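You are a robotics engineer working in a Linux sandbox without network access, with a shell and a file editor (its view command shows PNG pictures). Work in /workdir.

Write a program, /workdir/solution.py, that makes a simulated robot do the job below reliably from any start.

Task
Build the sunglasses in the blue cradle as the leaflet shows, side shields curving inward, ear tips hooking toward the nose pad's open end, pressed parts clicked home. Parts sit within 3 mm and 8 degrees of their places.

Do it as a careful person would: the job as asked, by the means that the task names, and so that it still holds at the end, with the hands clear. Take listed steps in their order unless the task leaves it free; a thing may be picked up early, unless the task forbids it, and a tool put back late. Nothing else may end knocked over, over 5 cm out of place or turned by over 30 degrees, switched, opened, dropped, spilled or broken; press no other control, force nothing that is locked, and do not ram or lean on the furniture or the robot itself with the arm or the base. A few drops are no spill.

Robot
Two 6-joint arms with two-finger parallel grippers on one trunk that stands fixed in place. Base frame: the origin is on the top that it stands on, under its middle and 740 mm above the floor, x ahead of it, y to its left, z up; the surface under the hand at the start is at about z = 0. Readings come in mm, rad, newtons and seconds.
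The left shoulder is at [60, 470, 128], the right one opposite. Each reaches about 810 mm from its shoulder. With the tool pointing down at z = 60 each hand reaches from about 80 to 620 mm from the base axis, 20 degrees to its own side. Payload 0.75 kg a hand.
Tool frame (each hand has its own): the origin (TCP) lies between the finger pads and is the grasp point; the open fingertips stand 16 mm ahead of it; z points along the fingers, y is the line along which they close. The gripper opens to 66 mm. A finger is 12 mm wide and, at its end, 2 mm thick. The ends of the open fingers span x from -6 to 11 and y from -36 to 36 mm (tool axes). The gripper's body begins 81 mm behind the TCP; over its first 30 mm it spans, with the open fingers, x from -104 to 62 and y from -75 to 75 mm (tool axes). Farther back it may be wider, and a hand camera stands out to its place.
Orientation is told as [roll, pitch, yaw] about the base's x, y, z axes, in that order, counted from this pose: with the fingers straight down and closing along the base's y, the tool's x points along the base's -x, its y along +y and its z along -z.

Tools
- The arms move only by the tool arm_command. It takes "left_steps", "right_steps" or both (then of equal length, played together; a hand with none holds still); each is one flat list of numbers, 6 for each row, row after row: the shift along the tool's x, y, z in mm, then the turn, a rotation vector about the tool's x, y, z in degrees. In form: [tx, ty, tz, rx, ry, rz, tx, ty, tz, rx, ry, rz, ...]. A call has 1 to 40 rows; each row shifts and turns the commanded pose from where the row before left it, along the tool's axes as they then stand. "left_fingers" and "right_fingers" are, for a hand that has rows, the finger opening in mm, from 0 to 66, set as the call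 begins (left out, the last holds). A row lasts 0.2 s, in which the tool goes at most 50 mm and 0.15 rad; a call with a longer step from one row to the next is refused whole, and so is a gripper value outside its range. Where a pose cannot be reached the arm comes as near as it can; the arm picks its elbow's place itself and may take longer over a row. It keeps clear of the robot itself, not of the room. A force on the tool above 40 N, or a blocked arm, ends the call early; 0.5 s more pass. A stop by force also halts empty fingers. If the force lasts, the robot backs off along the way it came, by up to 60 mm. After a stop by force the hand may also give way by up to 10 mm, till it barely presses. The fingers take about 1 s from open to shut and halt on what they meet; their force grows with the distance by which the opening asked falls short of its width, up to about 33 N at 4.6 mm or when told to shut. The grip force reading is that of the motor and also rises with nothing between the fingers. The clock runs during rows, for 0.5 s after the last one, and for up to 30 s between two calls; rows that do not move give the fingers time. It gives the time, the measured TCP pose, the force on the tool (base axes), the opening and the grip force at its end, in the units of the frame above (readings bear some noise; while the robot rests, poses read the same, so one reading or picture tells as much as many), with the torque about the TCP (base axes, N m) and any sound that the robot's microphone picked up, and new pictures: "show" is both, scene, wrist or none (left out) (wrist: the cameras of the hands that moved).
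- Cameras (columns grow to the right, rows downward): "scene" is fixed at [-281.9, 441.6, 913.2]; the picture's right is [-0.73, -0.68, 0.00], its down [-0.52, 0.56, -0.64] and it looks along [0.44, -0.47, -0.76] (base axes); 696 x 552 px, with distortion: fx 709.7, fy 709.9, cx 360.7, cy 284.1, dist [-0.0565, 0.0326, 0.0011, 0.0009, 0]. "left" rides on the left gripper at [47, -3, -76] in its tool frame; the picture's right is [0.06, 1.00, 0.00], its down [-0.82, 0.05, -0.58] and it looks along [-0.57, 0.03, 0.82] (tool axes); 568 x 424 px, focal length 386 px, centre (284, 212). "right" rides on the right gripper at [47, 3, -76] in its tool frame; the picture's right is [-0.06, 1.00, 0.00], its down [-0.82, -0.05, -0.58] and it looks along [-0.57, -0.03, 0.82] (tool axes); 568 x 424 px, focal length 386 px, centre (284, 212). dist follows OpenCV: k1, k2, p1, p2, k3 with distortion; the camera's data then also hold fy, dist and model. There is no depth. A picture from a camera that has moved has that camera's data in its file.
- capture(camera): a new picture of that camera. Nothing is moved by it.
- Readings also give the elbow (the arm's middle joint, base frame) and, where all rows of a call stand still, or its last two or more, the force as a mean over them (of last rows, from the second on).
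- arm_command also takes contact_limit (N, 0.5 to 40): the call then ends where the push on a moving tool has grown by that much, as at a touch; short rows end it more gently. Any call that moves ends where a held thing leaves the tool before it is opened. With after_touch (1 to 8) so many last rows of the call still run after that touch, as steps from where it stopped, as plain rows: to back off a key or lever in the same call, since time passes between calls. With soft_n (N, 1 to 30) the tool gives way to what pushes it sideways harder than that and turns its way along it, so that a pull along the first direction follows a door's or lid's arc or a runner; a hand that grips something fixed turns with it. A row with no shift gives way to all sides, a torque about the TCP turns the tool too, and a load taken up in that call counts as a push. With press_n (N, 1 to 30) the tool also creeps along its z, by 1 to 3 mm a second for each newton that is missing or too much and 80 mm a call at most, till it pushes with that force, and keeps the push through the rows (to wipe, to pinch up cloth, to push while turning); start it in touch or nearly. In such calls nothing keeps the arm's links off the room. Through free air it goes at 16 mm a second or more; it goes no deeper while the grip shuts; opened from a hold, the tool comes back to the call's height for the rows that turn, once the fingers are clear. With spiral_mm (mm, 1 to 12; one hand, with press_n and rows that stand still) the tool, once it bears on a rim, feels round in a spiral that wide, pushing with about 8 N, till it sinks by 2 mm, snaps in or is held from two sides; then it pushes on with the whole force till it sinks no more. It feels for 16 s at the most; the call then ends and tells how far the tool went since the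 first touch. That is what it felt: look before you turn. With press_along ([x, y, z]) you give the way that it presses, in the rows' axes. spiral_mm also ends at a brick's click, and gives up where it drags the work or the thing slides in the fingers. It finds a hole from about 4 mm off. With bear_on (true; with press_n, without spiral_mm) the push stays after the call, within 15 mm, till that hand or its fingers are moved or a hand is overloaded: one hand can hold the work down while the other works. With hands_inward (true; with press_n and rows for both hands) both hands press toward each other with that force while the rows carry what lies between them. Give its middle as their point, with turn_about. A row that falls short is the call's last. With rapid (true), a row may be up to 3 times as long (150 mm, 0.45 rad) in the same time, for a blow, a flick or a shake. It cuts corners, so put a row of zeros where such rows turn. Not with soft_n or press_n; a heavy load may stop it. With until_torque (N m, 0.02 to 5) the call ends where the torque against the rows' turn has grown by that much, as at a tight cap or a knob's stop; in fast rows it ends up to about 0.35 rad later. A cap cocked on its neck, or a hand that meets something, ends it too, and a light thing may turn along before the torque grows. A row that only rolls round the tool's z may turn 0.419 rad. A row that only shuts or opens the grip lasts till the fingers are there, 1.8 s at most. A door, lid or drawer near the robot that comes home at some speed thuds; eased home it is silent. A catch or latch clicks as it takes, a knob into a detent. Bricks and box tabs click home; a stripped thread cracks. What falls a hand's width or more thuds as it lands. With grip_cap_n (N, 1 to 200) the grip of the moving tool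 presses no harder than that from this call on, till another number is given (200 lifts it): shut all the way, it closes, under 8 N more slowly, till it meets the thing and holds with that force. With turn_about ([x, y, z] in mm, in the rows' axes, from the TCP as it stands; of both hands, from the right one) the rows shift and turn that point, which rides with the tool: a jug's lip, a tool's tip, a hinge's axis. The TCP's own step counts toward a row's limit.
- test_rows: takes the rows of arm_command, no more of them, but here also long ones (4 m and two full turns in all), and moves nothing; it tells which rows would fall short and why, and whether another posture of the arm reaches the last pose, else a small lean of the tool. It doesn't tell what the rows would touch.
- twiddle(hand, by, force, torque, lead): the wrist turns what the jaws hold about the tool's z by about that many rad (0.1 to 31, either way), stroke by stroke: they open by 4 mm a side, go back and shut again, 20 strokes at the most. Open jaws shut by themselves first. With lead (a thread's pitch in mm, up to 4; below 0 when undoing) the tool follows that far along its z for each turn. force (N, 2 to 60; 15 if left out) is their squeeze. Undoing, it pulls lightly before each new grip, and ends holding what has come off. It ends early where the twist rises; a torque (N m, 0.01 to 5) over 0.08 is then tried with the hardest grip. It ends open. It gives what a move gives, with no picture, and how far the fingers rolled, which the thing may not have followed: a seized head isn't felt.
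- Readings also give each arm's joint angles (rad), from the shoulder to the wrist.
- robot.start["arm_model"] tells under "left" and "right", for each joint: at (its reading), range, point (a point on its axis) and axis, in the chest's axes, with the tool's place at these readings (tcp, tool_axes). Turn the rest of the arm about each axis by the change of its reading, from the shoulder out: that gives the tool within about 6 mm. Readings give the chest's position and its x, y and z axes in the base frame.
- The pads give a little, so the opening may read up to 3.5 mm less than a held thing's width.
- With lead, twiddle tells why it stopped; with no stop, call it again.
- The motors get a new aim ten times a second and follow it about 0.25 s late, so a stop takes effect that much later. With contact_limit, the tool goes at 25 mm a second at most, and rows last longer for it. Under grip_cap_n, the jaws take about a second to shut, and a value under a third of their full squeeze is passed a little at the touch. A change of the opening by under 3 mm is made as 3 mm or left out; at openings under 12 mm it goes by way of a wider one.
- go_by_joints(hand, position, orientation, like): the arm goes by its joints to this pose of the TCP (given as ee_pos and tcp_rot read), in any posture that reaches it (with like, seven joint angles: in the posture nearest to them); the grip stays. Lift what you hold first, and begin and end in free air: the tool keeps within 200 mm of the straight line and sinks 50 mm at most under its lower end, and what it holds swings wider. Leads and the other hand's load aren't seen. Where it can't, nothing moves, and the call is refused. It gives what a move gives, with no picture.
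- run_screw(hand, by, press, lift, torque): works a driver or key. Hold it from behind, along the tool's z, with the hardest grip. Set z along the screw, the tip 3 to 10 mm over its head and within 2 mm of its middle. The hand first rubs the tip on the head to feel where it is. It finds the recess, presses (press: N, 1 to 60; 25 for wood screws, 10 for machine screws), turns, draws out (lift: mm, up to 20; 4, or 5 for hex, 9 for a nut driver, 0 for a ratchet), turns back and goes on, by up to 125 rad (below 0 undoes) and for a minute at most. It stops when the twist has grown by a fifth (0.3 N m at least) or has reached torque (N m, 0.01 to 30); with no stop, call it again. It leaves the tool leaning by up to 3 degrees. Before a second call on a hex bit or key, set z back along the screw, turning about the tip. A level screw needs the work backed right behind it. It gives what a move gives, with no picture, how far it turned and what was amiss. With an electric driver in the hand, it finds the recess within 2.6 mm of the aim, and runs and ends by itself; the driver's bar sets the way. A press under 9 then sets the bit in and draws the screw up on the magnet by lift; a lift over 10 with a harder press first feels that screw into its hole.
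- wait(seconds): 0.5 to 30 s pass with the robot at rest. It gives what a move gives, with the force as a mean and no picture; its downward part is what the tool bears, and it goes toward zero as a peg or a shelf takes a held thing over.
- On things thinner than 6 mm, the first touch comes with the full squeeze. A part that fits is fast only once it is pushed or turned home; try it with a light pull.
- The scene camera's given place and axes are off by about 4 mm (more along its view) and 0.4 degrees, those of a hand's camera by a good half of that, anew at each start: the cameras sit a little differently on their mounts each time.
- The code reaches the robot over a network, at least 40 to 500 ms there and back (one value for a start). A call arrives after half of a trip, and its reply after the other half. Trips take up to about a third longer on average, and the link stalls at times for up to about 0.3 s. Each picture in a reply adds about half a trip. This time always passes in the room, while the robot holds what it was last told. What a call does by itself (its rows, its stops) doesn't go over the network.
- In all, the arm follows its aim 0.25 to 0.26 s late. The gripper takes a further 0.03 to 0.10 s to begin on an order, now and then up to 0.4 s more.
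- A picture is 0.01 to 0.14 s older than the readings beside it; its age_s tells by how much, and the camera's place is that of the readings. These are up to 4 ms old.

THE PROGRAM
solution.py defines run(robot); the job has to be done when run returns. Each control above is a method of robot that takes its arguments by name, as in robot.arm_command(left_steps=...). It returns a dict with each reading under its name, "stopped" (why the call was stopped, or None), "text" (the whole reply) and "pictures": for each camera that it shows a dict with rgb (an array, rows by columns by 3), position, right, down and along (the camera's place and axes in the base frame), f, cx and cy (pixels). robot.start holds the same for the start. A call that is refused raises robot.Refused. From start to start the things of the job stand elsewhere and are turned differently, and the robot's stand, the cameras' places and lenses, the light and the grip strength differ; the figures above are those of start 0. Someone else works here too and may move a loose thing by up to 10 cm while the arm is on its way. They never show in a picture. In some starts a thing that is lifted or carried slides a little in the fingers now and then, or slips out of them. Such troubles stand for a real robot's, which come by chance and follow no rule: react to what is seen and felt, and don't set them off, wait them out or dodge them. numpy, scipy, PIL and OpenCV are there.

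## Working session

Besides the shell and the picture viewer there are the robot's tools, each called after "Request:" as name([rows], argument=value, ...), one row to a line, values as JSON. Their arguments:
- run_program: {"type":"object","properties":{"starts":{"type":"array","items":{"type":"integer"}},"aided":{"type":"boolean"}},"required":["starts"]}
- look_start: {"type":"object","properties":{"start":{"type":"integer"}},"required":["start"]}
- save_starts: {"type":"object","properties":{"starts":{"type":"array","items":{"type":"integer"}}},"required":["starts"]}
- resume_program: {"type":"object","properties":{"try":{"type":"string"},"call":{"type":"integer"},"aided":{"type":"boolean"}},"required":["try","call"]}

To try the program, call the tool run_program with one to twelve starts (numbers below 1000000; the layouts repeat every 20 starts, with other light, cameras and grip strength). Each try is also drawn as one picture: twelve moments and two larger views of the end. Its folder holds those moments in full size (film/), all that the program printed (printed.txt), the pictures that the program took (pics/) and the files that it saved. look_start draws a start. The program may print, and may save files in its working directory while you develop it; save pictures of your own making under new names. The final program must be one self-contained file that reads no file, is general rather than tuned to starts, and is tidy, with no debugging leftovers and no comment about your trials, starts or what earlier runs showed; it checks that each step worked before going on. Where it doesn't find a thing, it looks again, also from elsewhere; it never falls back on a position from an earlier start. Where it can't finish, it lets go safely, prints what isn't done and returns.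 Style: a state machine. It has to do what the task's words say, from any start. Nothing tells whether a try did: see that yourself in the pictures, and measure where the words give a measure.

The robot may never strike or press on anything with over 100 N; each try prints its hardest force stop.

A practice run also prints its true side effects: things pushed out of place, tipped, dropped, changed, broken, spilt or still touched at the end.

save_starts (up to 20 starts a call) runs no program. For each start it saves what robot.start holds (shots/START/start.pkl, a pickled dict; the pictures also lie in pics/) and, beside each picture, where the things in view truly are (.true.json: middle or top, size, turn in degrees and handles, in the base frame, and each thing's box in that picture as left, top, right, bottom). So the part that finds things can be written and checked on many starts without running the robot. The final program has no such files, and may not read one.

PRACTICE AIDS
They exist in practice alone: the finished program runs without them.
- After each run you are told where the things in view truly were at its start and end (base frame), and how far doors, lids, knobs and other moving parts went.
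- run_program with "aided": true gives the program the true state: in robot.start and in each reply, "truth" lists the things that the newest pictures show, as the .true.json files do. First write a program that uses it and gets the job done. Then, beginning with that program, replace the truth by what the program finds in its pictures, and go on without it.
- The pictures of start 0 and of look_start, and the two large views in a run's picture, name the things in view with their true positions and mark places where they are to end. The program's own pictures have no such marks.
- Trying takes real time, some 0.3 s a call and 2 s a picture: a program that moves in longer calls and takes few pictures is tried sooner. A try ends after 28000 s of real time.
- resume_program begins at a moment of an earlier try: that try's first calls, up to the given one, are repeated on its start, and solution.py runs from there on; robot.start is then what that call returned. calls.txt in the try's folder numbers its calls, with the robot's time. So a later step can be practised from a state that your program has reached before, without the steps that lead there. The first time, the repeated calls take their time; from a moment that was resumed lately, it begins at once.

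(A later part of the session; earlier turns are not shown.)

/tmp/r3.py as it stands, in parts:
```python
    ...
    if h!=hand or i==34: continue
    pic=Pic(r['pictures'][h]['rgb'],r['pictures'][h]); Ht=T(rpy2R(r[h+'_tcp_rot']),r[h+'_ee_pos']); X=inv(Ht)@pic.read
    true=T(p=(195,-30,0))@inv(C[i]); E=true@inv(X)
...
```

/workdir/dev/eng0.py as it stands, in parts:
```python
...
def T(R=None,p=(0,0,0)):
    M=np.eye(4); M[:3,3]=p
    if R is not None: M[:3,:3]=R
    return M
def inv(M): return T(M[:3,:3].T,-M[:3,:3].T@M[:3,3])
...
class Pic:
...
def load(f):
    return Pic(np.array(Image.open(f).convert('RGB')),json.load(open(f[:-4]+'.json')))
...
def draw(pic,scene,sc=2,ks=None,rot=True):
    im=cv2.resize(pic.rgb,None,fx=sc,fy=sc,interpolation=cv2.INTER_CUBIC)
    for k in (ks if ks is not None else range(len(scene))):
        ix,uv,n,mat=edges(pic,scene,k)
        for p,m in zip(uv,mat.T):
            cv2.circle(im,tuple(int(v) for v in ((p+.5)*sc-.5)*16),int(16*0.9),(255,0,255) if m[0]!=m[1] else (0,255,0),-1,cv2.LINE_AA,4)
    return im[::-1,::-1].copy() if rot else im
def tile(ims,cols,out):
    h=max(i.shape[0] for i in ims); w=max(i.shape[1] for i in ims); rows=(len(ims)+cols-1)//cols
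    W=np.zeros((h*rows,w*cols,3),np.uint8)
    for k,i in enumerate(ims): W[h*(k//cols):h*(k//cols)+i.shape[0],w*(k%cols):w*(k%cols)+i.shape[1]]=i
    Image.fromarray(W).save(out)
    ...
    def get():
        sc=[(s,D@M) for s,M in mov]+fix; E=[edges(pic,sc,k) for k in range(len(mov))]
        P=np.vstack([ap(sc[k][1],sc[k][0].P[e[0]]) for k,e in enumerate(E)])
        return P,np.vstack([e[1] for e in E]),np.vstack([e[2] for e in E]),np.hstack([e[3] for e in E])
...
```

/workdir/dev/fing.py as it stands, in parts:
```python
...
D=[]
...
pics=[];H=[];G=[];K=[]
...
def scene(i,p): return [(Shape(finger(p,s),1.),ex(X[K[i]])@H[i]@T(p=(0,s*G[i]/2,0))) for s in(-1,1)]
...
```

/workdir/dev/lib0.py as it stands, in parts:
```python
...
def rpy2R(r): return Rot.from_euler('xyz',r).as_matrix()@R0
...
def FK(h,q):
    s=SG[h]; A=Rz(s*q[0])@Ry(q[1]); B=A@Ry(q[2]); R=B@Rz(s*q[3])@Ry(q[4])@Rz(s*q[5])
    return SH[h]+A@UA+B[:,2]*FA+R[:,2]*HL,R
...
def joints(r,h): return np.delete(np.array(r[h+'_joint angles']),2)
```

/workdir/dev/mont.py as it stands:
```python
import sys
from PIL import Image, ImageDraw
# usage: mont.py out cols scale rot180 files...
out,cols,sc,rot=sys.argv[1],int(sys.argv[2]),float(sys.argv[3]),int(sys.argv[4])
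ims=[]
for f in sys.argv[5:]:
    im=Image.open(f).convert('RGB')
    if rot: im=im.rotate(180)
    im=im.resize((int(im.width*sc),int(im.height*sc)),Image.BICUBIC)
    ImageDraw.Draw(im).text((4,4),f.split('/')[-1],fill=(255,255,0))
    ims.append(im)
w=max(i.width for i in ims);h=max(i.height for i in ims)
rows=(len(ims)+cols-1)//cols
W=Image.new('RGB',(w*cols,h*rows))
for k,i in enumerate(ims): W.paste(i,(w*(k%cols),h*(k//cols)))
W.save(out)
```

View /tmp/a.png

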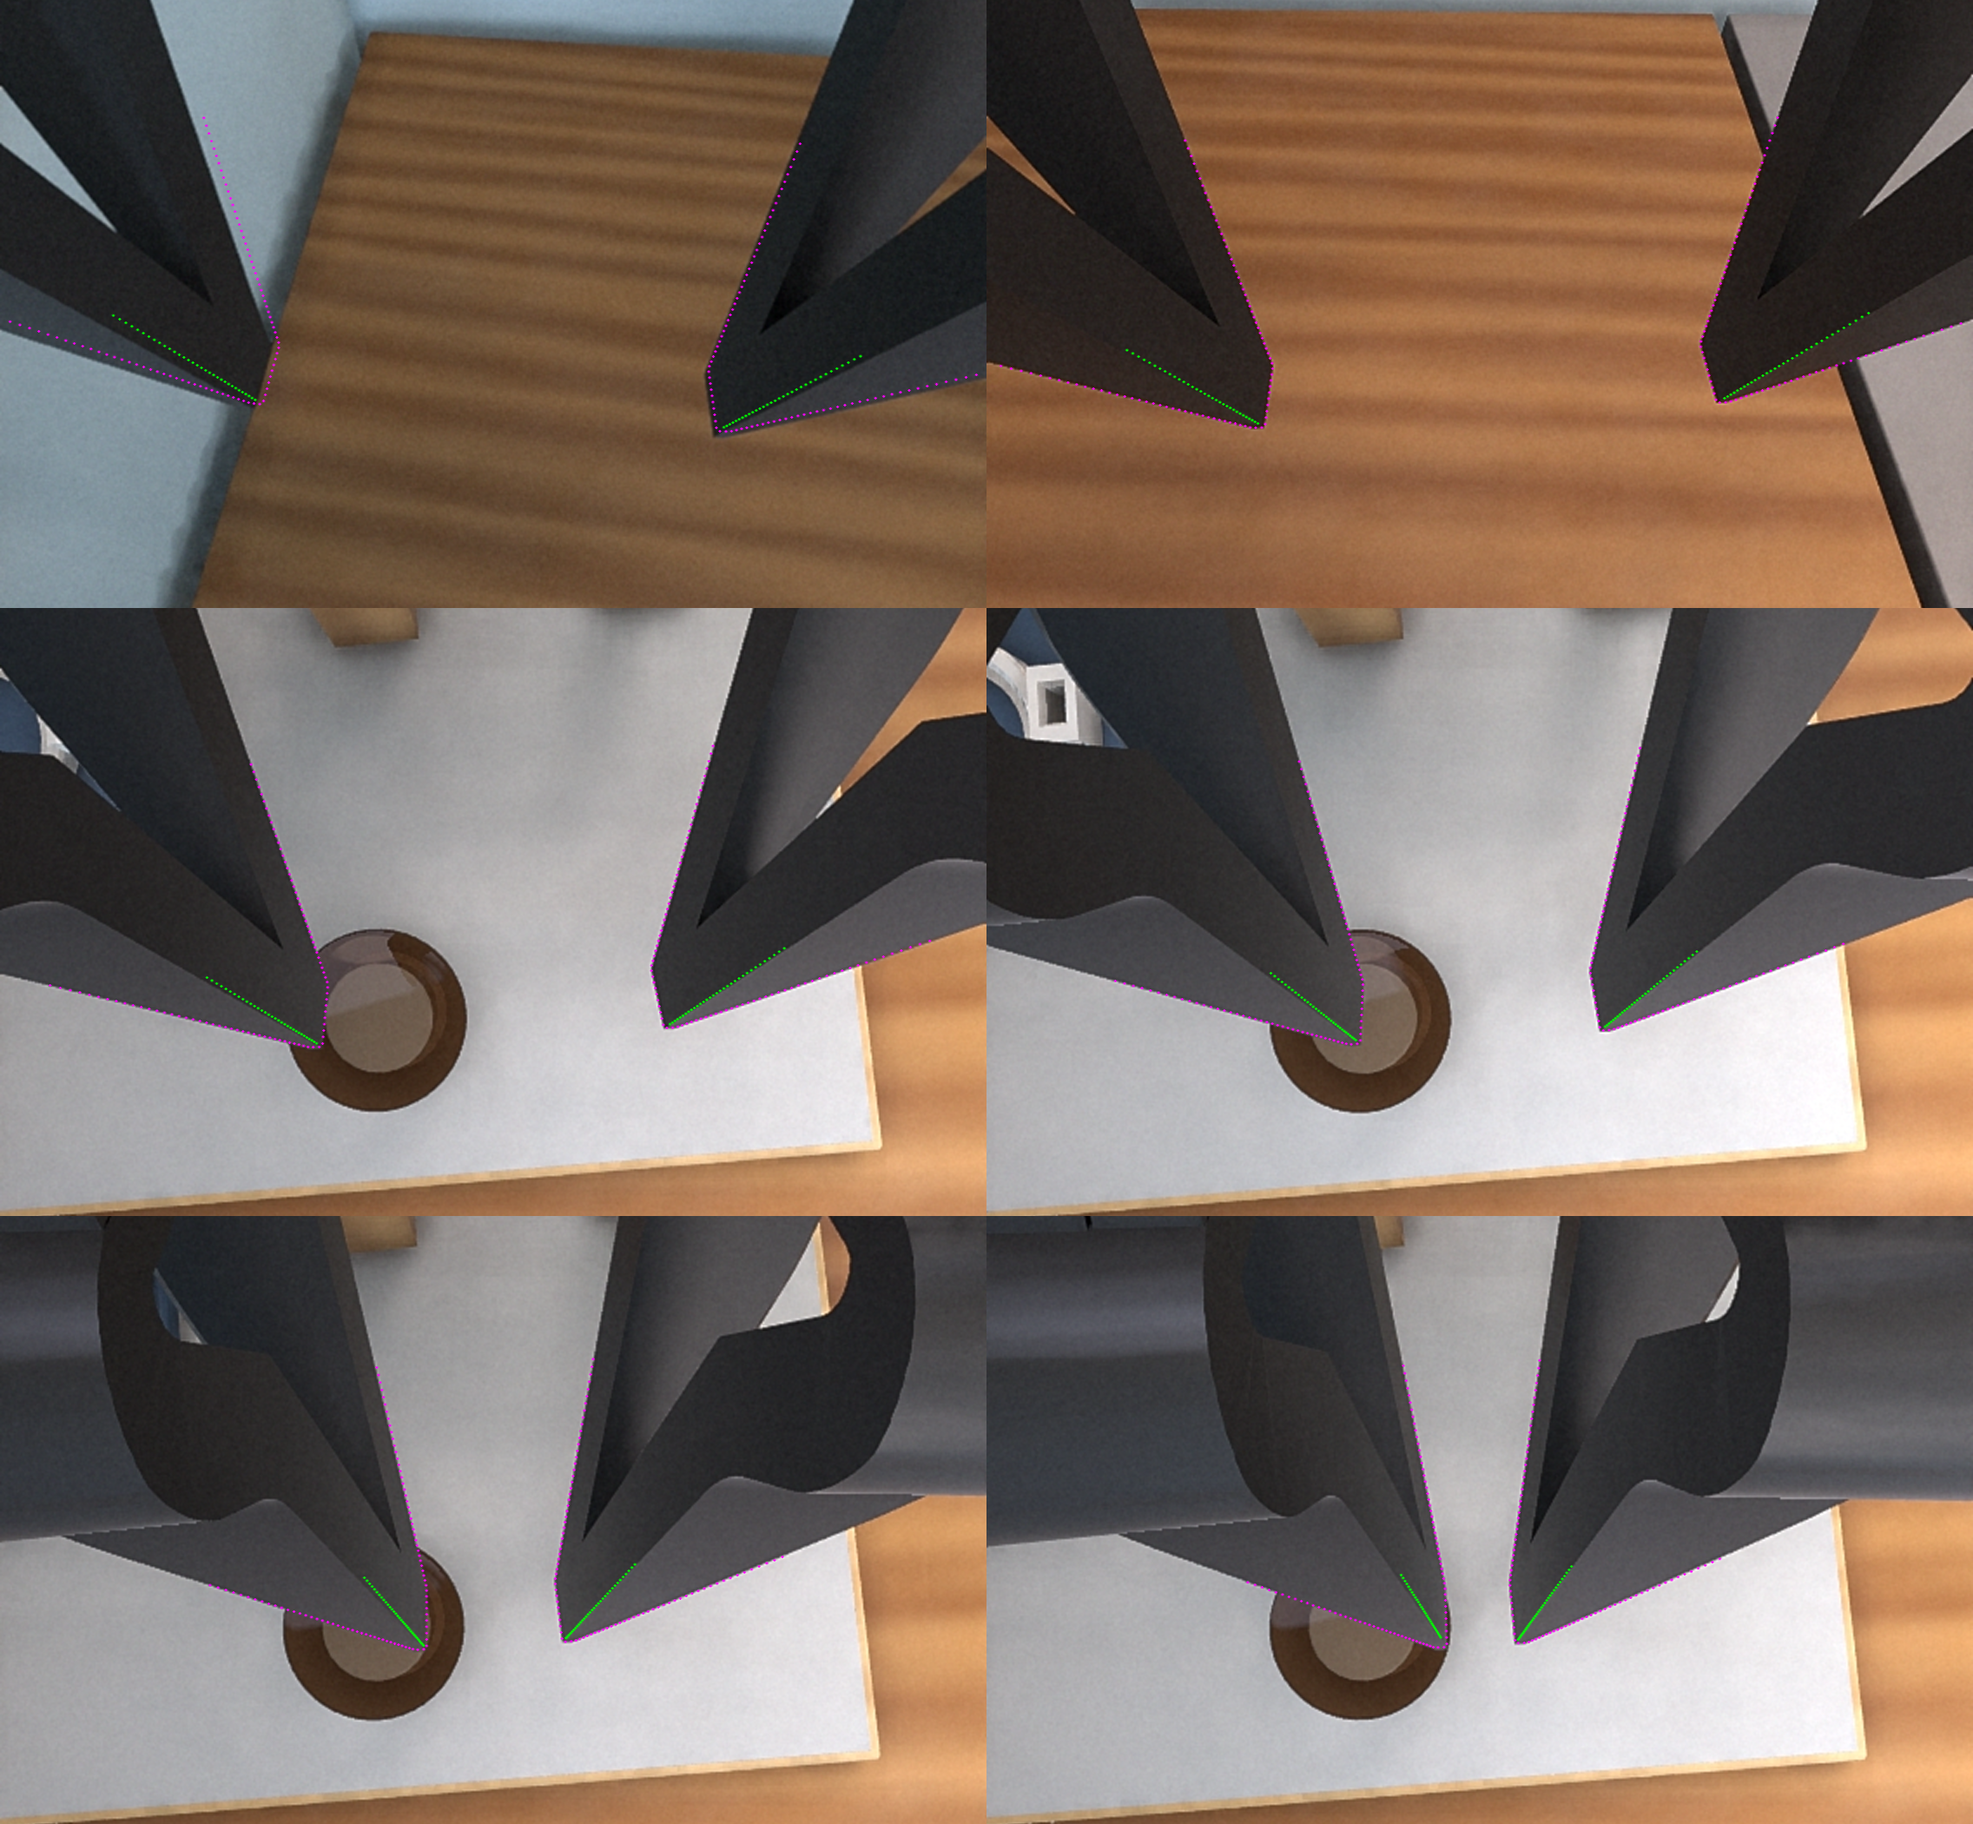

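```bash
cd /workdir; ls shots/0/pics; for d in shots/0 start0 runs/005_start0 runs/007_start0; do cat $d/pics/000_left.json; echo; done; python3 dev/mont.py /tmp/a.png 4 0.8 1 shots/0/pics/000_left.png start0/pics/000_left.png runs/005_start0/pics/000_left.png runs/007_start0/pics/000_left.png shots/0/pics/000_right.png start0/pics/000_right.png runs/005_start0/pics/000_right.png runs/007_start0/pics/000_right.png
```

```text
000_left.json
000_left.png
000_left.true.json
000_right.json
000_right.png
000_right.true.json
000_scene.json
000_scene.png
000_scene.true.json
{"position": [318.4, 432.8, 350.3], "right": [-0.0615, 0.9981, 0.0048], "down": [0.8241, 0.0481, 0.5644], "along": [0.563, 0.0387, -0.8255], "f": 385.8, "cx": 284.0, "cy": 212.0, "age_s": 0.03}
{"position": [318.4, 432.8, 350.3], "right": [-0.0615, 0.9981, 0.0048], "down": [0.8241, 0.0481, 0.5644], "along": [0.563, 0.0387, -0.8255], "f": 385.8, "cx": 284.0, "cy": 212.0, "age_s": 0.03}
{"position": [318.4, 432.8, 350.3], "right": [-0.0615, 0.9981, 0.0048], "down": [0.8241, 0.0481, 0.5644], "along": [0.563, 0.0387, -0.8255], "f": 385.8, "cx": 284.0, "cy": 212.0, "age_s": 0.03}
{"position": [318.4, 432.8, 350.3], "right": [-0.0615, 0.9981, 0.0048], "down": [0.8241, 0.0481, 0.5644], "along": [0.563, 0.0387, -0.8255], "f": 385.8, "cx": 284.0, "cy": 212.0, "age_s": 0.03}
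```

View /tmp/a.png

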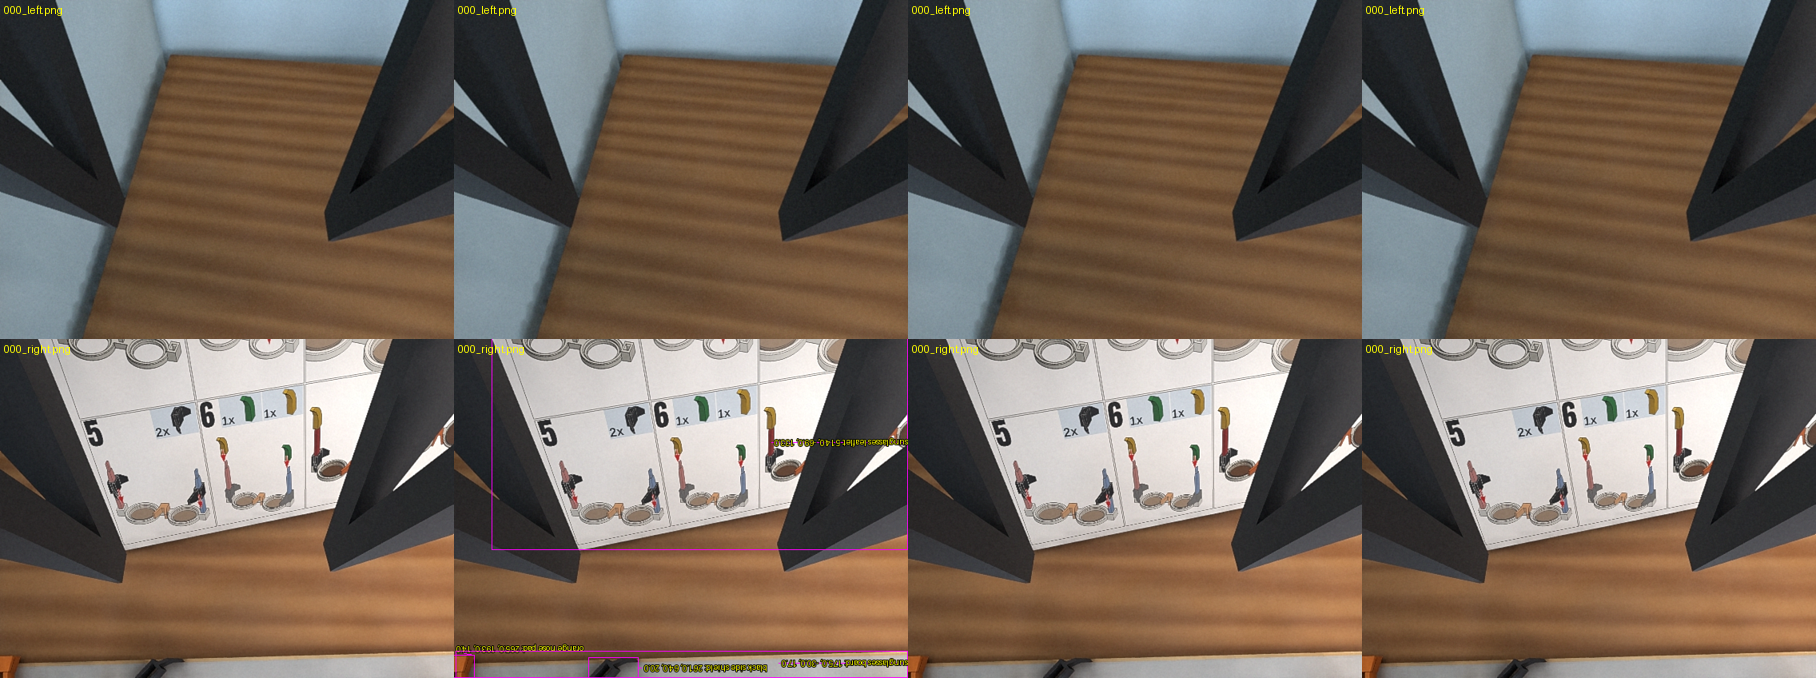

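```bash
cd /workdir; cat >> dev/fing.py <<'E'
for i in [0,1]+list(range(40,51)): print(i,D[i][1],G[i],inv(H[i])[:3,3],inv(H[i])[:3,2].round(4).tolist())
tile([draw(pics[i],scene(i,p),1) for i in(0,1,40,45,46,47,48,49,50)],3,'/tmp/a.png')
E
python3 dev/fing.py | tail -13
```

```text
0 left 65.9 [ 47.77  -2.19 -76.45] [-0.5746, 0.0354, 0.8177]
1 right 65.9 [ 47.57   3.2  -76.4 ] [-0.5749, -0.0324, 0.8176]
40 right 65.9 [ 47.77   3.   -76.23] [-0.5744, -0.0339, 0.8179]
41 right 49.9 [ 47.94   3.05 -76.01] [-0.5743, -0.0338, 0.8179]
42 right 35.1 [ 48.02   3.   -75.96] [-0.5749, -0.0335, 0.8176]
43 right 19.9 [ 47.93   3.16 -76.01] [-0.5746, -0.0344, 0.8177]
44 right 10.1 [ 47.93   3.07 -76.01] [-0.5742, -0.0337, 0.818]
45 right 0.0 [ 47.77   2.92 -76.11] [-0.5741, -0.0344, 0.818]
46 left 65.9 [ 46.75  -3.15 -76.23] [-0.5737, 0.0355, 0.8183]
47 left 65.9 [ 46.71  -3.55 -76.59] [-0.5736, 0.0366, 0.8183]
48 left 65.9 [ 46.86  -3.2  -76.43] [-0.5729, 0.0354, 0.8188]
49 left 65.9 [ 46.67  -3.1  -76.2 ] [-0.5736, 0.0361, 0.8183]
50 left 65.9 [ 46.74  -3.1  -76.14] [-0.5742, 0.0365, 0.8179]
```

View /tmp/a.png

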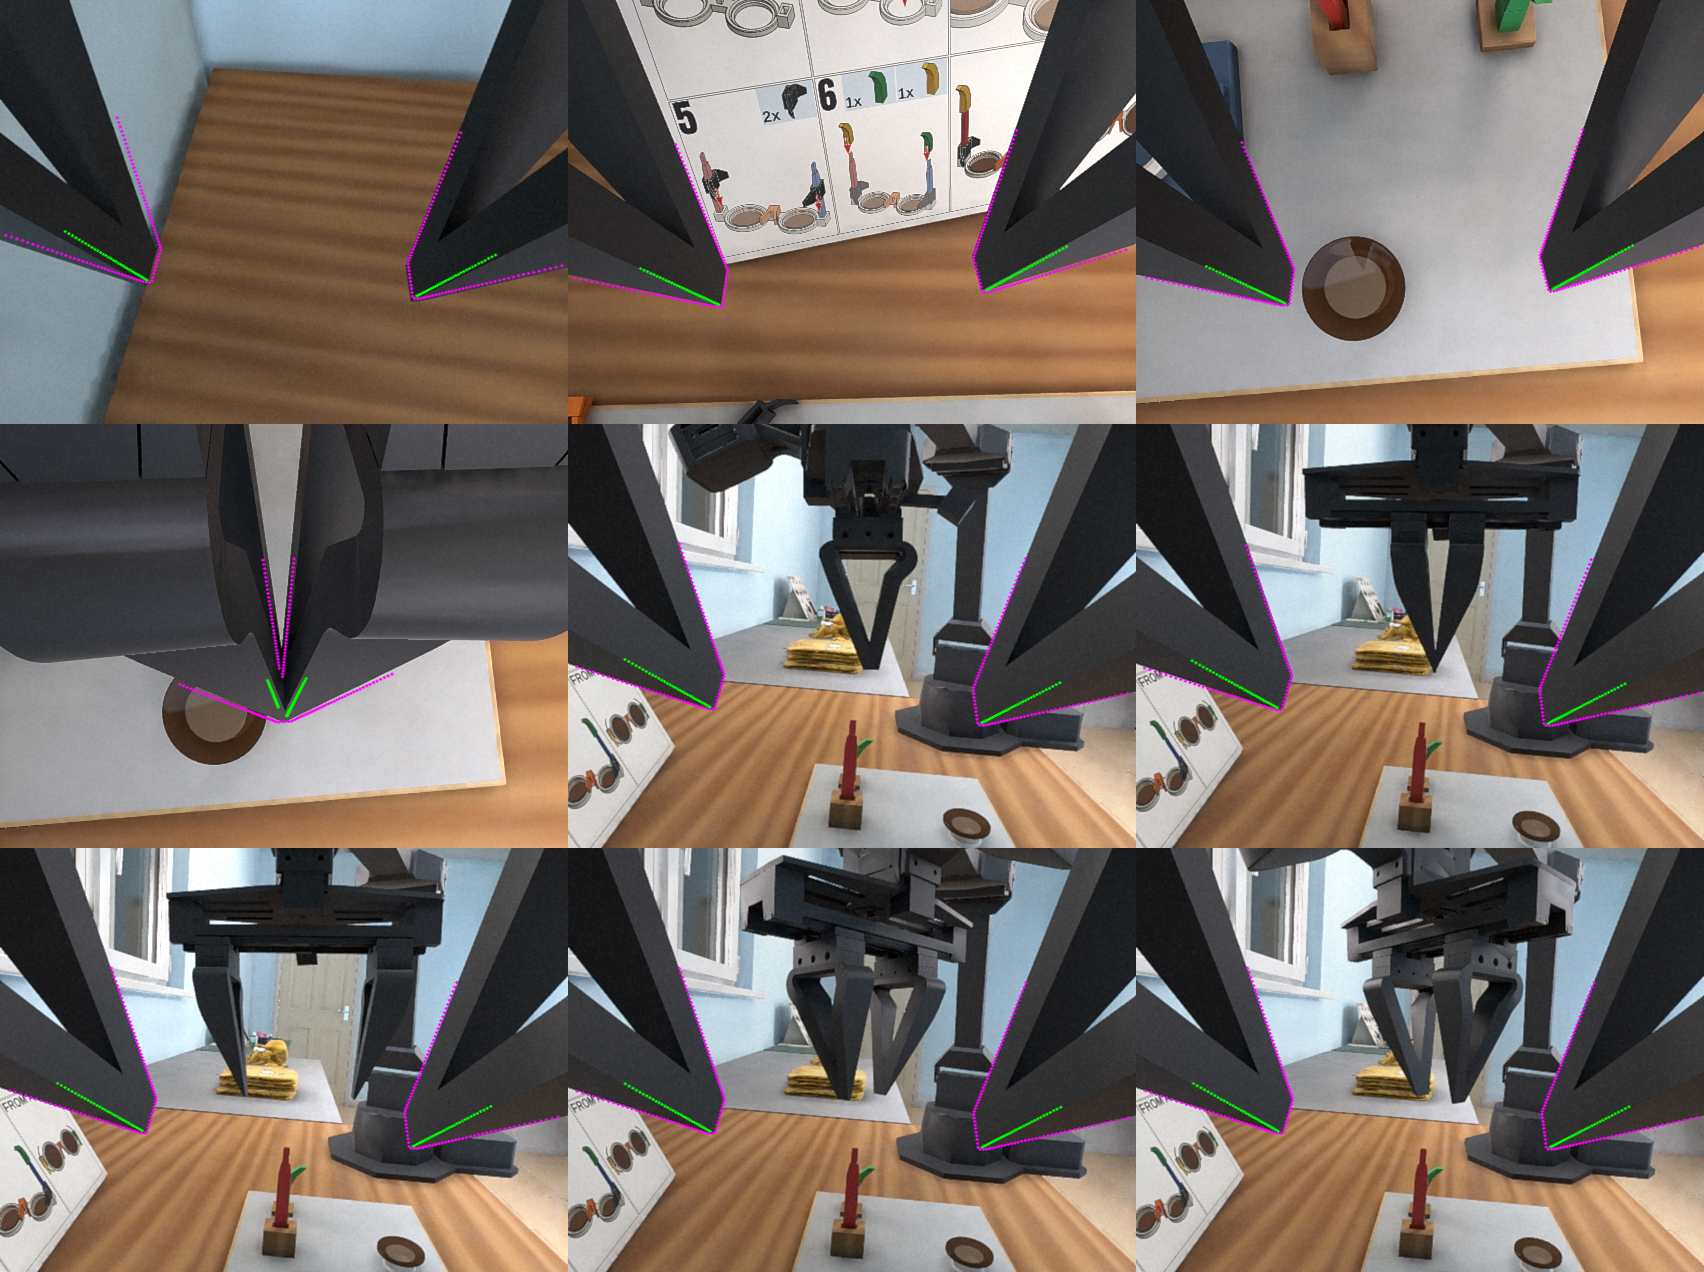

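```bash
cd /workdir; cat > /tmp/r5.py <<'E'
import pickle,sys
sys.path.insert(0,'dev')
from eng0 import *
from lib0 import rpy2R
np.set_printoptions(precision=4,suppress=True,linewidth=170)
for h in('left','right'):
    X=[]
    for n in range(20):
        r=pickle.load(open(f'shots/{n}/start.pkl','rb')); pic=Pic(r['pictures'][h]['rgb'],r['pictures'][h]); X.append(inv(T(rpy2R(r[h+'_tcp_rot']),r[h+'_ee_pos']))@pic.read)
    X=np.array(X); print(h,'\n',X.mean(0)[:3],'\n',X.std(0)[:3])
L=[r for r in pickle.load(open('runs/004_start0/log.pkl','rb')) if r[3].get('pictures')]
for tag,h,c,r in L[::2]:
    pic=Pic(r['pictures'][h]['rgb'],r['pictures'][h]); Ht=T(rpy2R(r[h+'_tcp_rot']),r[h+'_ee_pos']); X=inv(Ht)@pic.read
    print(tag.ljust(15),h,X[:3,3].round(2),(Ht[:3,:3]@(X[:3,3]-[47.4,3 if h=='right' else -3,-76.3])).round(2))
E
python3 /tmp/r5.py
sed -i 's/X=inv(Ht)@pic.read$/X=MOUNT[h]/' /tmp/r3.py
cat >> dev/lib0.py <<'E'
def _mount(s):
    along=np.array([-.5748,-.0345*s,.8176]); along/=np.linalg.norm(along); right=np.array([-.06*s,1,0]); right-=along*(right@along); right/=np.linalg.norm(right)
    M=np.eye(4); M[:3,:3]=np.c_[right,np.cross(along,right),along]; M[:3,3]=47.3,2.9*s,-76.3; return M
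MOUNT={h:_mount(SG[h]) for h in SG}
E
python3 /tmp/r3.py | grep -A2 -E '^[012] rms'
```

```text
left 
 [[  0.0597  -0.8166  -0.5741  47.1726]
 [  0.9982   0.0489   0.0342  -2.701 ]
 [  0.0002  -0.5751   0.8181 -76.2802]] 
 [[0.0009 0.0006 0.0008 0.6707]
 [0.0001 0.0008 0.0009 0.4726]
 [0.0008 0.0008 0.0005 0.2233]]
right 
 [[ -0.0599  -0.8165  -0.5742  47.1345]
 [  0.9982  -0.049   -0.0344   2.8008]
 [ -0.      -0.5752   0.818  -76.4641]] 
 [[0.001  0.0005 0.0008 0.4866]
 [0.0001 0.0008 0.0009 0.3885]
 [0.0007 0.0008 0.0005 0.1964]]
frame 0 30      right [ 47.91   2.9  -75.97] [-0.6  -0.1  -0.04]
frame 0 0       right [ 47.42   2.93 -76.5 ] [-0.02 -0.08  0.2 ]
frame 60 0      right [ 47.01   3.59 -76.37] [-0.32  0.63  0.07]
frame 90 30     right [ 47.16   3.3  -76.56] [-0.3   0.34  0.1 ]
socket 0 -20    right [ 47.35   2.83 -76.56] [-0.04 -0.17  0.26]
socket 40 0     right [ 47.31   2.91 -76.46] [ 0.13 -0.01  0.16]
red 0 -30       right [ 47.29   3.15 -76.42] [0.04 0.15 0.16]
red 45 -30      right [ 46.81   3.32 -76.36] [0.11 0.56 0.36]
green 90 -25    right [ 46.38   3.46 -76.4 ] [-0.46  0.87  0.54]
green 60 0      right [ 47.03   3.33 -76.69] [-0.1   0.48  0.4 ]
lens 90 -25     right [ 46.5    3.58 -76.14] [-0.58  0.88  0.24]
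block 90 -10    right [ 46.55   3.1  -76.29] [-0.1   0.84  0.14]
shield 140 -25  right [ 46.02   3.   -76.32] [-0.96  0.78  0.61]
nose 0 30       left [ 48.07  -2.28 -76.05] [-0.7   0.73  0.11]
nose -90 -25    left [ 46.91  -3.27 -76.62] [-0.28 -0.3   0.49]
nose -45 0      left [ 47.83  -2.57 -76.35] [-0.    0.61  0.05]
yellow 0 30     left [ 47.89  -2.46 -76.27] [-0.44  0.54  0.22]
shield -43 -20  left [ 47.43  -2.7  -76.61] [0.11 0.31 0.29]
shield -90 30   left [ 47.55  -3.39 -76.04] [-0.39  0.27 -0.15]
board -90 20    left [ 47.69  -3.34 -76.19] [-0.34  0.31  0.  ]
0 rms [0.26 0.27 0.28 0.29 0.26 0.18] 
 [-1.2   0.09 -0.11  4.1  -0.04 -1.68] [ 0.  0. -0. -0.  0. -0.] [0. 0. 0. 0. 0. 0.] [-0.26  0.53  0.15] [ 0.01 -0.03 -0.08] [ 0.02  2.81 -0.04]
1 rms [0.26 0.29 0.27 0.28 0.26 0.19] 
 [-1.19 -0.   -0.13  4.09 -0.07 -1.66] [-0.    0.01  0.02 -0.19 -0.15 -0.59] [0. 0. 0. 0. 0. 0.] [-0.25  0.74 -0.08] [ 0.01 -0.04 -0.09] [0.02 2.61 0.14]
2 rms [0.26 0.28 0.26 0.28 0.26 0.18] 
 [-1.2   0.   -0.1   4.1  -0.07 -1.68] [-0.    0.01  0.02 -0.25 -0.27 -0.13] [-0.    0.   -0.04  0.01  0.03 -0.6 ] [-0.26  0.74 -0.07] [ 0.01 -0.04 -0.09] [0.02 2.63 0.13]
[[-0.72 -0.06 -0.05  0.32  0.53  0.21]
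--
0 rms [0.48 1.08 0.74 0.99 0.65 0.32] 
 [-0.73  0.41  0.03 -0.02  1.16  1.77] [ 0. -0.  0.  0. -0.  0.] [0. 0. 0. 0. 0. 0.] [ 0.07 -1.32  2.59] [ 0.02  0.12 -0.01] [-0.97 -0.46  0.  ]
1 rms [0.48 0.95 0.75 1.07 0.6  0.32] 
 [-0.71  0.42 -0.38 -0.03  1.34  1.75] [-0.    0.    0.09 -0.09  0.91 -0.2 ] [0. 0. 0. 0. 0. 0.] [ 0.19 -1.61  2.81] [0.09 0.17 0.02] [-0.87 -0.68 -0.05]
2 rms [0.5  0.81 0.7  1.1  0.57 0.37] 
 [-0.73  0.21 -0.47 -0.06  1.33  1.81] [-0.    0.01  0.21 -2.44  0.16 -0.04] [-0.    0.07 -0.17  0.52  0.17 -0.2 ] [ 0.33 -1.36  2.85] [-0.07  0.24  0.06] [-0.86 -0.12 -0.12]
[[-0.23 -0.07 -0.74  0.85  0.56 -0.34]
```

```bash
cd /workdir; cat > /tmp/r6.py <<'E'
import pickle,sys
sys.path.insert(0,'dev')
from eng0 import *
from lib0 import *
np.set_printoptions(precision=2,suppress=True,linewidth=170)
L=[r for r in pickle.load(open('runs/004_start0/log.pkl','rb')) if r[3].get('pictures')]
for tag,h,c,r in L[::2]:
    p,R=FK(h,joints(r,h)); pic=Pic(r['pictures'][h]['rgb'],r['pictures'][h])
    print(tag.ljust(15),h,p-r[h+'_ee_pos'],Rot.from_matrix(R@rpy2R(r[h+'_tcp_rot']).T).as_rotvec()*1e3,(T(R,p)@MOUNT[h])[:3,3]-pic.read[:3,3])
r=pickle.load(open('shots/3/start.pkl','rb')); print(r['arm_model']['right']); print(r.keys())
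for n in range(20):
    r=pickle.load(open(f'shots/{n}/start.pkl','rb')); print(n,r['chest position'],r['chest axes'][0],[ (FK(h,joints(r,h))[0]-r[h+'_ee_pos']) for h in SG])
E
python3 /tmp/r6.py; sed -i 's/H.append(inv(pic.read)@T(rpy2R(r\[h+._tcp_rot.\]),r\[h+._ee_pos.\]))/H.append(inv(MOUNT[h]))/; s/from lib0 import rpy2R/from lib0 import rpy2R,MOUNT/' dev/fing.py; python3 dev/fing.py | sed -n '16,21p'
```

```text
frame 0 30      right [-0.6   0.08 -0.01] [0.56 2.08 0.59] [ 0.28  0.02 -0.01]
frame 0 0       right [-0.37  0.34 -0.17] [1.25 0.96 1.74] [-0.18  0.13 -0.31]
frame 60 0      right [ 0.2  -0.44 -0.19] [-2.49  0.14 -1.13] [ 0.61 -0.81 -0.16]
frame 90 30     right [-0.22  0.15 -0.49] [-1.99  1.18  1.13] [ 0.29  0.07 -0.63]
socket 0 -20    right [-0.4  -0.17 -0.27] [-0.21  1.08  0.87] [-0.2  -0.15 -0.43]
socket 40 0     right [-0.42 -0.04 -0.04] [0.52 1.36 3.95] [-0.19 -0.24 -0.16]
red 0 -30       right [-0.2   0.42 -0.19] [0.58 0.2  0.7 ] [-0.15  0.09 -0.28]
red 45 -30      right [0.21 0.02 0.44] [0.74 0.33 0.71] [ 0.29 -0.62  0.11]
green 90 -25    right [ 0.17 -0.17 -0.06] [ 0.06  1.17 -1.74] [ 0.66 -0.95 -0.55]
green 60 0      right [-0.19  0.12 -0.26] [-0.17  1.13  1.37] [ 0.19 -0.35 -0.62]
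lens 90 -25     right [-0.22 -0.38 -0.46] [-1.64  0.5  -0.07] [ 0.48 -1.09 -0.54]
block 90 -10    right [ 0.06  0.03 -0.33] [-1.15  0.83  1.47] [ 0.41 -0.64 -0.38]
shield 140 -25  right [-0.12 -0.35 -0.38] [-2.11 -1.14  0.12] [ 0.79 -0.88 -0.78]
nose 0 30       left [-0.02  0.03  0.32] [-1.39  0.35  2.01] [ 0.81 -0.48  0.17]
nose -90 -25    left [ 0.3  -0.02  0.  ] [ 0.47 -1.44  1.87] [ 0.47  0.16 -0.42]
nose -45 0      left [0.07 0.02 0.14] [ 1.15 -0.69 -4.31] [ 0.3  -0.52  0.1 ]
yellow 0 30     left [-0.01  0.02  0.26] [-0.09  0.49 -2.65] [ 0.55 -0.41  0.  ]
shield -43 -20  left [-0.42  0.36 -0.33] [ 1.25  1.79 -0.9 ] [-0.25  0.04 -0.42]
shield -90 30   left [-0.63 -0.17 -0.11] [ 1.39  0.78 -1.54] [-0.07 -0.64  0.01]
board -90 20    left [0.1  0.39 0.08] [ 2.02  0.09 -0.65] [ 0.56 -0.19  0.08]
{'at': [0.00192, -0.06597, 0.0, 1.7298, -0.00192, 1.49034, 0.00122], 'range': [[-3.05433, 3.05433], [-1.81514, 1.22173], [0.0, 0.0], [0.03491, 3.10669], [-3.05433, 3.05433], [-1.8326, 2.19911], [-3.05433, 3.05433]], 'point': [[60.0, -470.0, -48.0], [60.0, -470.0, 0.0], [60.0, -470.0, 0.0], [99.6, -469.9, 303.3], [298.8, -469.5, 284.7], [398.3, -469.4, 275.4], [397.0, -469.6, 170.7]], 'axis': [[0.0, 0.0, 1.0], [-0.0019, 1.0, 0.0], [0.0, 0.0, 0.0], [-0.0019, 1.0, 0.0], [0.9957, 0.0019, -0.0929], [-0.0021, 1.0, -0.0018], [-0.0126, -0.0019, -0.9999]], 'slides': [False, False, False, False, False, False, False], 'tcp': [395.9, -469.7, 75.7], 'tool_axes': [[-0.9999, 0.0001, 0.0118], [0.0, 1.0, -0.0019], [-0.0118, -0.0019, -0.9999]]}
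dict_keys(['stopped', 'text', 'time_s', 'left_ee_pos', 'left_tcp_rot', 'left_force', 'left_wrist_torque', 'left_finger_gap', 'left_grasp_force', 'left_joint angles', 'left_elbow', 'right_ee_pos', 'right_tcp_rot', 'right_force', 'right_wrist_torque', 'right_finger_gap', 'right_grasp_force', 'right_joint angles', 'right_elbow', 'chest position', 'chest axes', 'pictures', 'arm_model'])
0 [-0.0, 0.0, 128.0] [1.0, 0.0004, 0.0] [array([ 0.12, -0.16,  0.44]), array([ 0.27,  0.09, -0.51])]
1 [-0.0, 0.0, 128.1] [1.0, 0.0, 0.0] [array([-0.3 , -0.09, -0.05]), array([-0.4 , -0.07, -0.43])]
2 [0.1, 0.1, 128.2] [1.0, 0.0, 0.0] [array([ 0.39, -0.11,  0.12]), array([-0.15, -0.33,  0.07])]
3 [-0.2, 0.0, 127.9] [1.0, 0.0, 0.0] [array([-0.39,  0.42,  0.15]), array([-0.34,  0.07,  0.07])]
4 [-0.1, 0.1, 128.0] [1.0, 0.0004, 0.0] [array([-0.13,  0.14, -0.36]), array([-0.35,  0.06, -0.39])]
5 [-0.0, 0.1, 127.9] [1.0, 0.0004, 0.0] [array([ 0.33,  0.01, -0.02]), array([ 0.54, -0.21,  0.26])]
6 [-0.0, -0.1, 128.1] [1.0, 0.0, 0.0] [array([ 0.03, -0.25,  0.23]), array([ 0.03, -0.3 ,  0.28])]
7 [-0.2, 0.1, 128.2] [1.0, 0.0, 0.0] [array([-0.4 , -0.03,  0.31]), array([-0.07,  0.37,  0.08])]
8 [0.2, -0.0, 128.0] [1.0, 0.0004, 0.0] [array([ 0.32, -0.1 ,  0.17]), array([ 0.14, -0.15, -0.52])]
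9 [-0.0, 0.1, 128.1] [1.0, 0.0, 0.0] [array([-0.29, -0.05, -0.43]), array([-0.04, -0.38,  0.36])]
10 [-0.1, 0.1, 128.0] [1.0, 0.0, 0.0] [array([-0.09, -0.19,  0.08]), array([-0.07,  0.37,  0.28])]
11 [-0.0, 0.1, 128.0] [1.0, 0.0, 0.0] [array([-0.18, -0.03, -0.07]), array([0.03, 0.  , 0.08])]
12 [0.0, 0.0, 127.7] [1.0, 0.0, 0.0] [array([-0.22, -0.15,  0.21]), array([-0.27, -0.1 , -0.22])]
13 [-0.0, -0.0, 127.9] [1.0, 0.0, 0.0] [array([ 0.05, -0.03, -0.06]), array([-0.05, -0.23,  0.37])]
14 [-0.0, -0.1, 128.1] [1.0, 0.0, 0.0] [array([-0.01, -0.2 , -0.01]), array([0.08, 0.03, 0.12])]
15 [-0.0, 0.1, 128.1] [1.0, 0.0004, 0.0] [array([ 0.48, -0.15,  0.03]), array([-0.12,  0.21, -0.4 ])]
16 [0.2, 0.1, 127.9] [1.0, 0.0004, 0.0] [array([-0.12, -0.27, -0.16]), array([ 0.01, -0.19,  0.21])]
17 [0.1, 0.1, 128.0] [1.0, 0.0, 0.0] [array([ 0.01,  0.09, -0.33]), array([-0.4 ,  0.37,  0.15])]
18 [0.1, 0.1, 128.0] [1.0, 0.0, 0.0] [array([-0.17, -0.2 , -0.02]), array([-0.17,  0.  ,  0.18])]
19 [0.0, 0.1, 128.0] [1.0, 0.0, 0.0] [array([ 0.58, -0.01,  0.06]), array([-0.27, -0.13, -0.02])]
2 0.9112634355898399
{'x0': np.float64(-1.564), 'x1': np.float64(8.397), 'z': np.float64(15.622), 's': np.float64(0.098), 'k0': np.float64(0.355), 'k1': np.float64(0.211), 't': np.float64(1.636), 'o': np.float64(0.404), 'g': np.float64(-0.11), 'o2': np.float64(-0.001)}
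[0.97 0.99 1.   0.96 0.98 0.74 1.   0.98 0.98 0.98 1.   0.94 1.   0.95 1.   1.   0.98 0.73 1.   0.97 1.   0.97 0.62 0.97 0.58 0.96 1.   0.99 0.99 1.   0.99 1.   0.99
 0.93 0.99 0.98 0.99 0.95 0.98 1.   0.99 0.93 0.95 0.75 0.76 0.21 0.76 0.77 0.77 0.78 0.78]
[1.14 1.48 2.19] [0.11 0.19 0.25] [ 0.03 -0.03 -0.05] [[ 1.88  0.84 -1.85  0.   -0.01  0.  ]
 [ 0.08 -0.91 -0.4  -0.    0.    0.  ]]
```

```bash
cd /workdir; python3 dev/mont.py /tmp/a.png 5 0.55 0 $(for n in $(seq 0 19); do echo shots/$n/pics/000_scene.png; done); python3 - <<'E'
import pickle,json,glob,numpy as np
for n in range(20):
    seen={}
    for f in glob.glob(f'/workdir/shots/{n}/pics/*.true.json'):
        d=json.load(open(f)); d=d if isinstance(d,list) else d.get('things',d)
        for t in d: seen[(t['name'],tuple(t['centre']))]=t
    s=''
    for (nm,c),t in sorted(seen.items()):
        if 'shield' in nm or 'nose' in nm or 'leaflet' in nm or 'frame' in nm: s+=f"{nm.split()[-1]} {[int(v) for v in c]} y{t['yaw']:.0f} t{t['tilt']}; "
    print(n,s)
E
```

```text
0 shield [132, 35, 20] y50 t0; shield [261, 64, 20] y47 t0; pad [265, 193, 14] y-91 t2; leaflet [514, -69, 133] y-79 t0; front [195, -30, 24] y-90 t0; 
1 shield [103, -93, 20] y42 t0; shield [263, -40, 20] y22 t0; pad [75, 155, 14] y-133 t3; leaflet [474, -151, 133] y-106 t0; front [195, -30, 24] y-90 t0; 
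2 shield [90, 270, 20] y-45 t0; shield [301, -198, 7] y-34 t118; pad [127, -159, 14] y20 t2; leaflet [421, 122, 133] y-91 t0; 
3 shield [197, -152, 20] y14 t0; shield [218, 212, 20] y101 t0; pad [281, 91, 12] y101 t28; leaflet [476, 63, 133] y-75 t0; 
4 shield [260, 68, 20] y-113 t0; shield [271, -106, 20] y-52 t0; pad [88, -110, 14] y-92 t2; leaflet [498, 20, 133] y-103 t0; front [195, -30, 24] y-90 t0; 
5 shield [107, -271, 20] y-161 t0; shield [262, 220, 20] y-82 t0; pad [199, -179, 14] y2 t2; leaflet [482, -20, 133] y-99 t0; front [195, -30, 24] y-90 t0; 
6 shield [55, 249, 9] y-50 t90; shield [69, -261, 9] y-117 t90; pad [278, 179, 13] y103 t32; 
7 shield [152, -155, 20] y54 t0; shield [153, 273, 20] y100 t0; pad [69, 293, 12] y78 t24; leaflet [464, -54, 133] y-105 t0; front [195, 70, 24] y-90 t0; 
8 shield [80, 178, 20] y-37 t0; shield [187, 77, 20] y-86 t0; pad [224, 231, 9] y-14 t90; leaflet [421, -113, 133] y-84 t0; front [195, -30, 24] y-90 t0; 
9 shield [287, -133, 17] y-148 t18; shield [299, -29, 9] y36 t90; pad [273, 80, 14] y-143 t2; leaflet [443, -43, 133] y-96 t0; front [195, -30, 24] y-90 t0; 
10 shield [84, 4, 20] y-4 t0; shield [191, 108, 20] y-154 t0; pad [270, 192, 14] y159 t2; leaflet [495, -135, 133] y-111 t0; 
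11 shield [190, -169, 20] y173 t0; shield [197, 123, 20] y172 t0; pad [253, 56, 14] y-35 t2; leaflet [463, -136, 133] y-94 t0; 
12 shield [122, 146, 20] y-78 t0; shield [171, -266, 20] y-6 t0; pad [178, 113, 14] y-11 t2; 
13 shield [103, 187, 20] y-10 t0; shield [264, -10, 20] y119 t0; pad [266, 196, 14] y-9 t2; leaflet [459, -141, 133] y-84 t0; 
14 shield [134, 221, 20] y-37 t0; shield [147, -274, 20] y64 t0; pad [235, -126, 14] y93 t2; leaflet [513, 7, 133] y-84 t0; front [195, -30, 24] y-90 t0; 
15 shield [96, 174, 20] y14 t0; pad [273, -139, 14] y-140 t2; leaflet [476, -81, 133] y-84 t0; front [195, -30, 24] y-90 t0; 
16 shield [158, -273, 20] y-48 t0; shield [299, -66, 9] y-171 t90; pad [135, 47, 14] y-52 t2; leaflet [507, -44, 133] y-98 t0; front [195, -30, 24] y-90 t0; 
17 shield [241, 291, 9] y-82 t90; shield [272, 106, 20] y-129 t0; pad [221, 189, 14] y-95 t2; leaflet [452, 67, 133] y-78 t0; front [195, 20, 24] y-90 t0; 
18 shield [92, -239, 18] y162 t16; shield [166, 247, 20] y-153 t0; pad [277, 166, 14] y-113 t39; 
19 shield [100, -9, 20] y-112 t0; shield [215, 343, 9] y-161 t90; pad [106, 325, 12] y-1 t28; 
```

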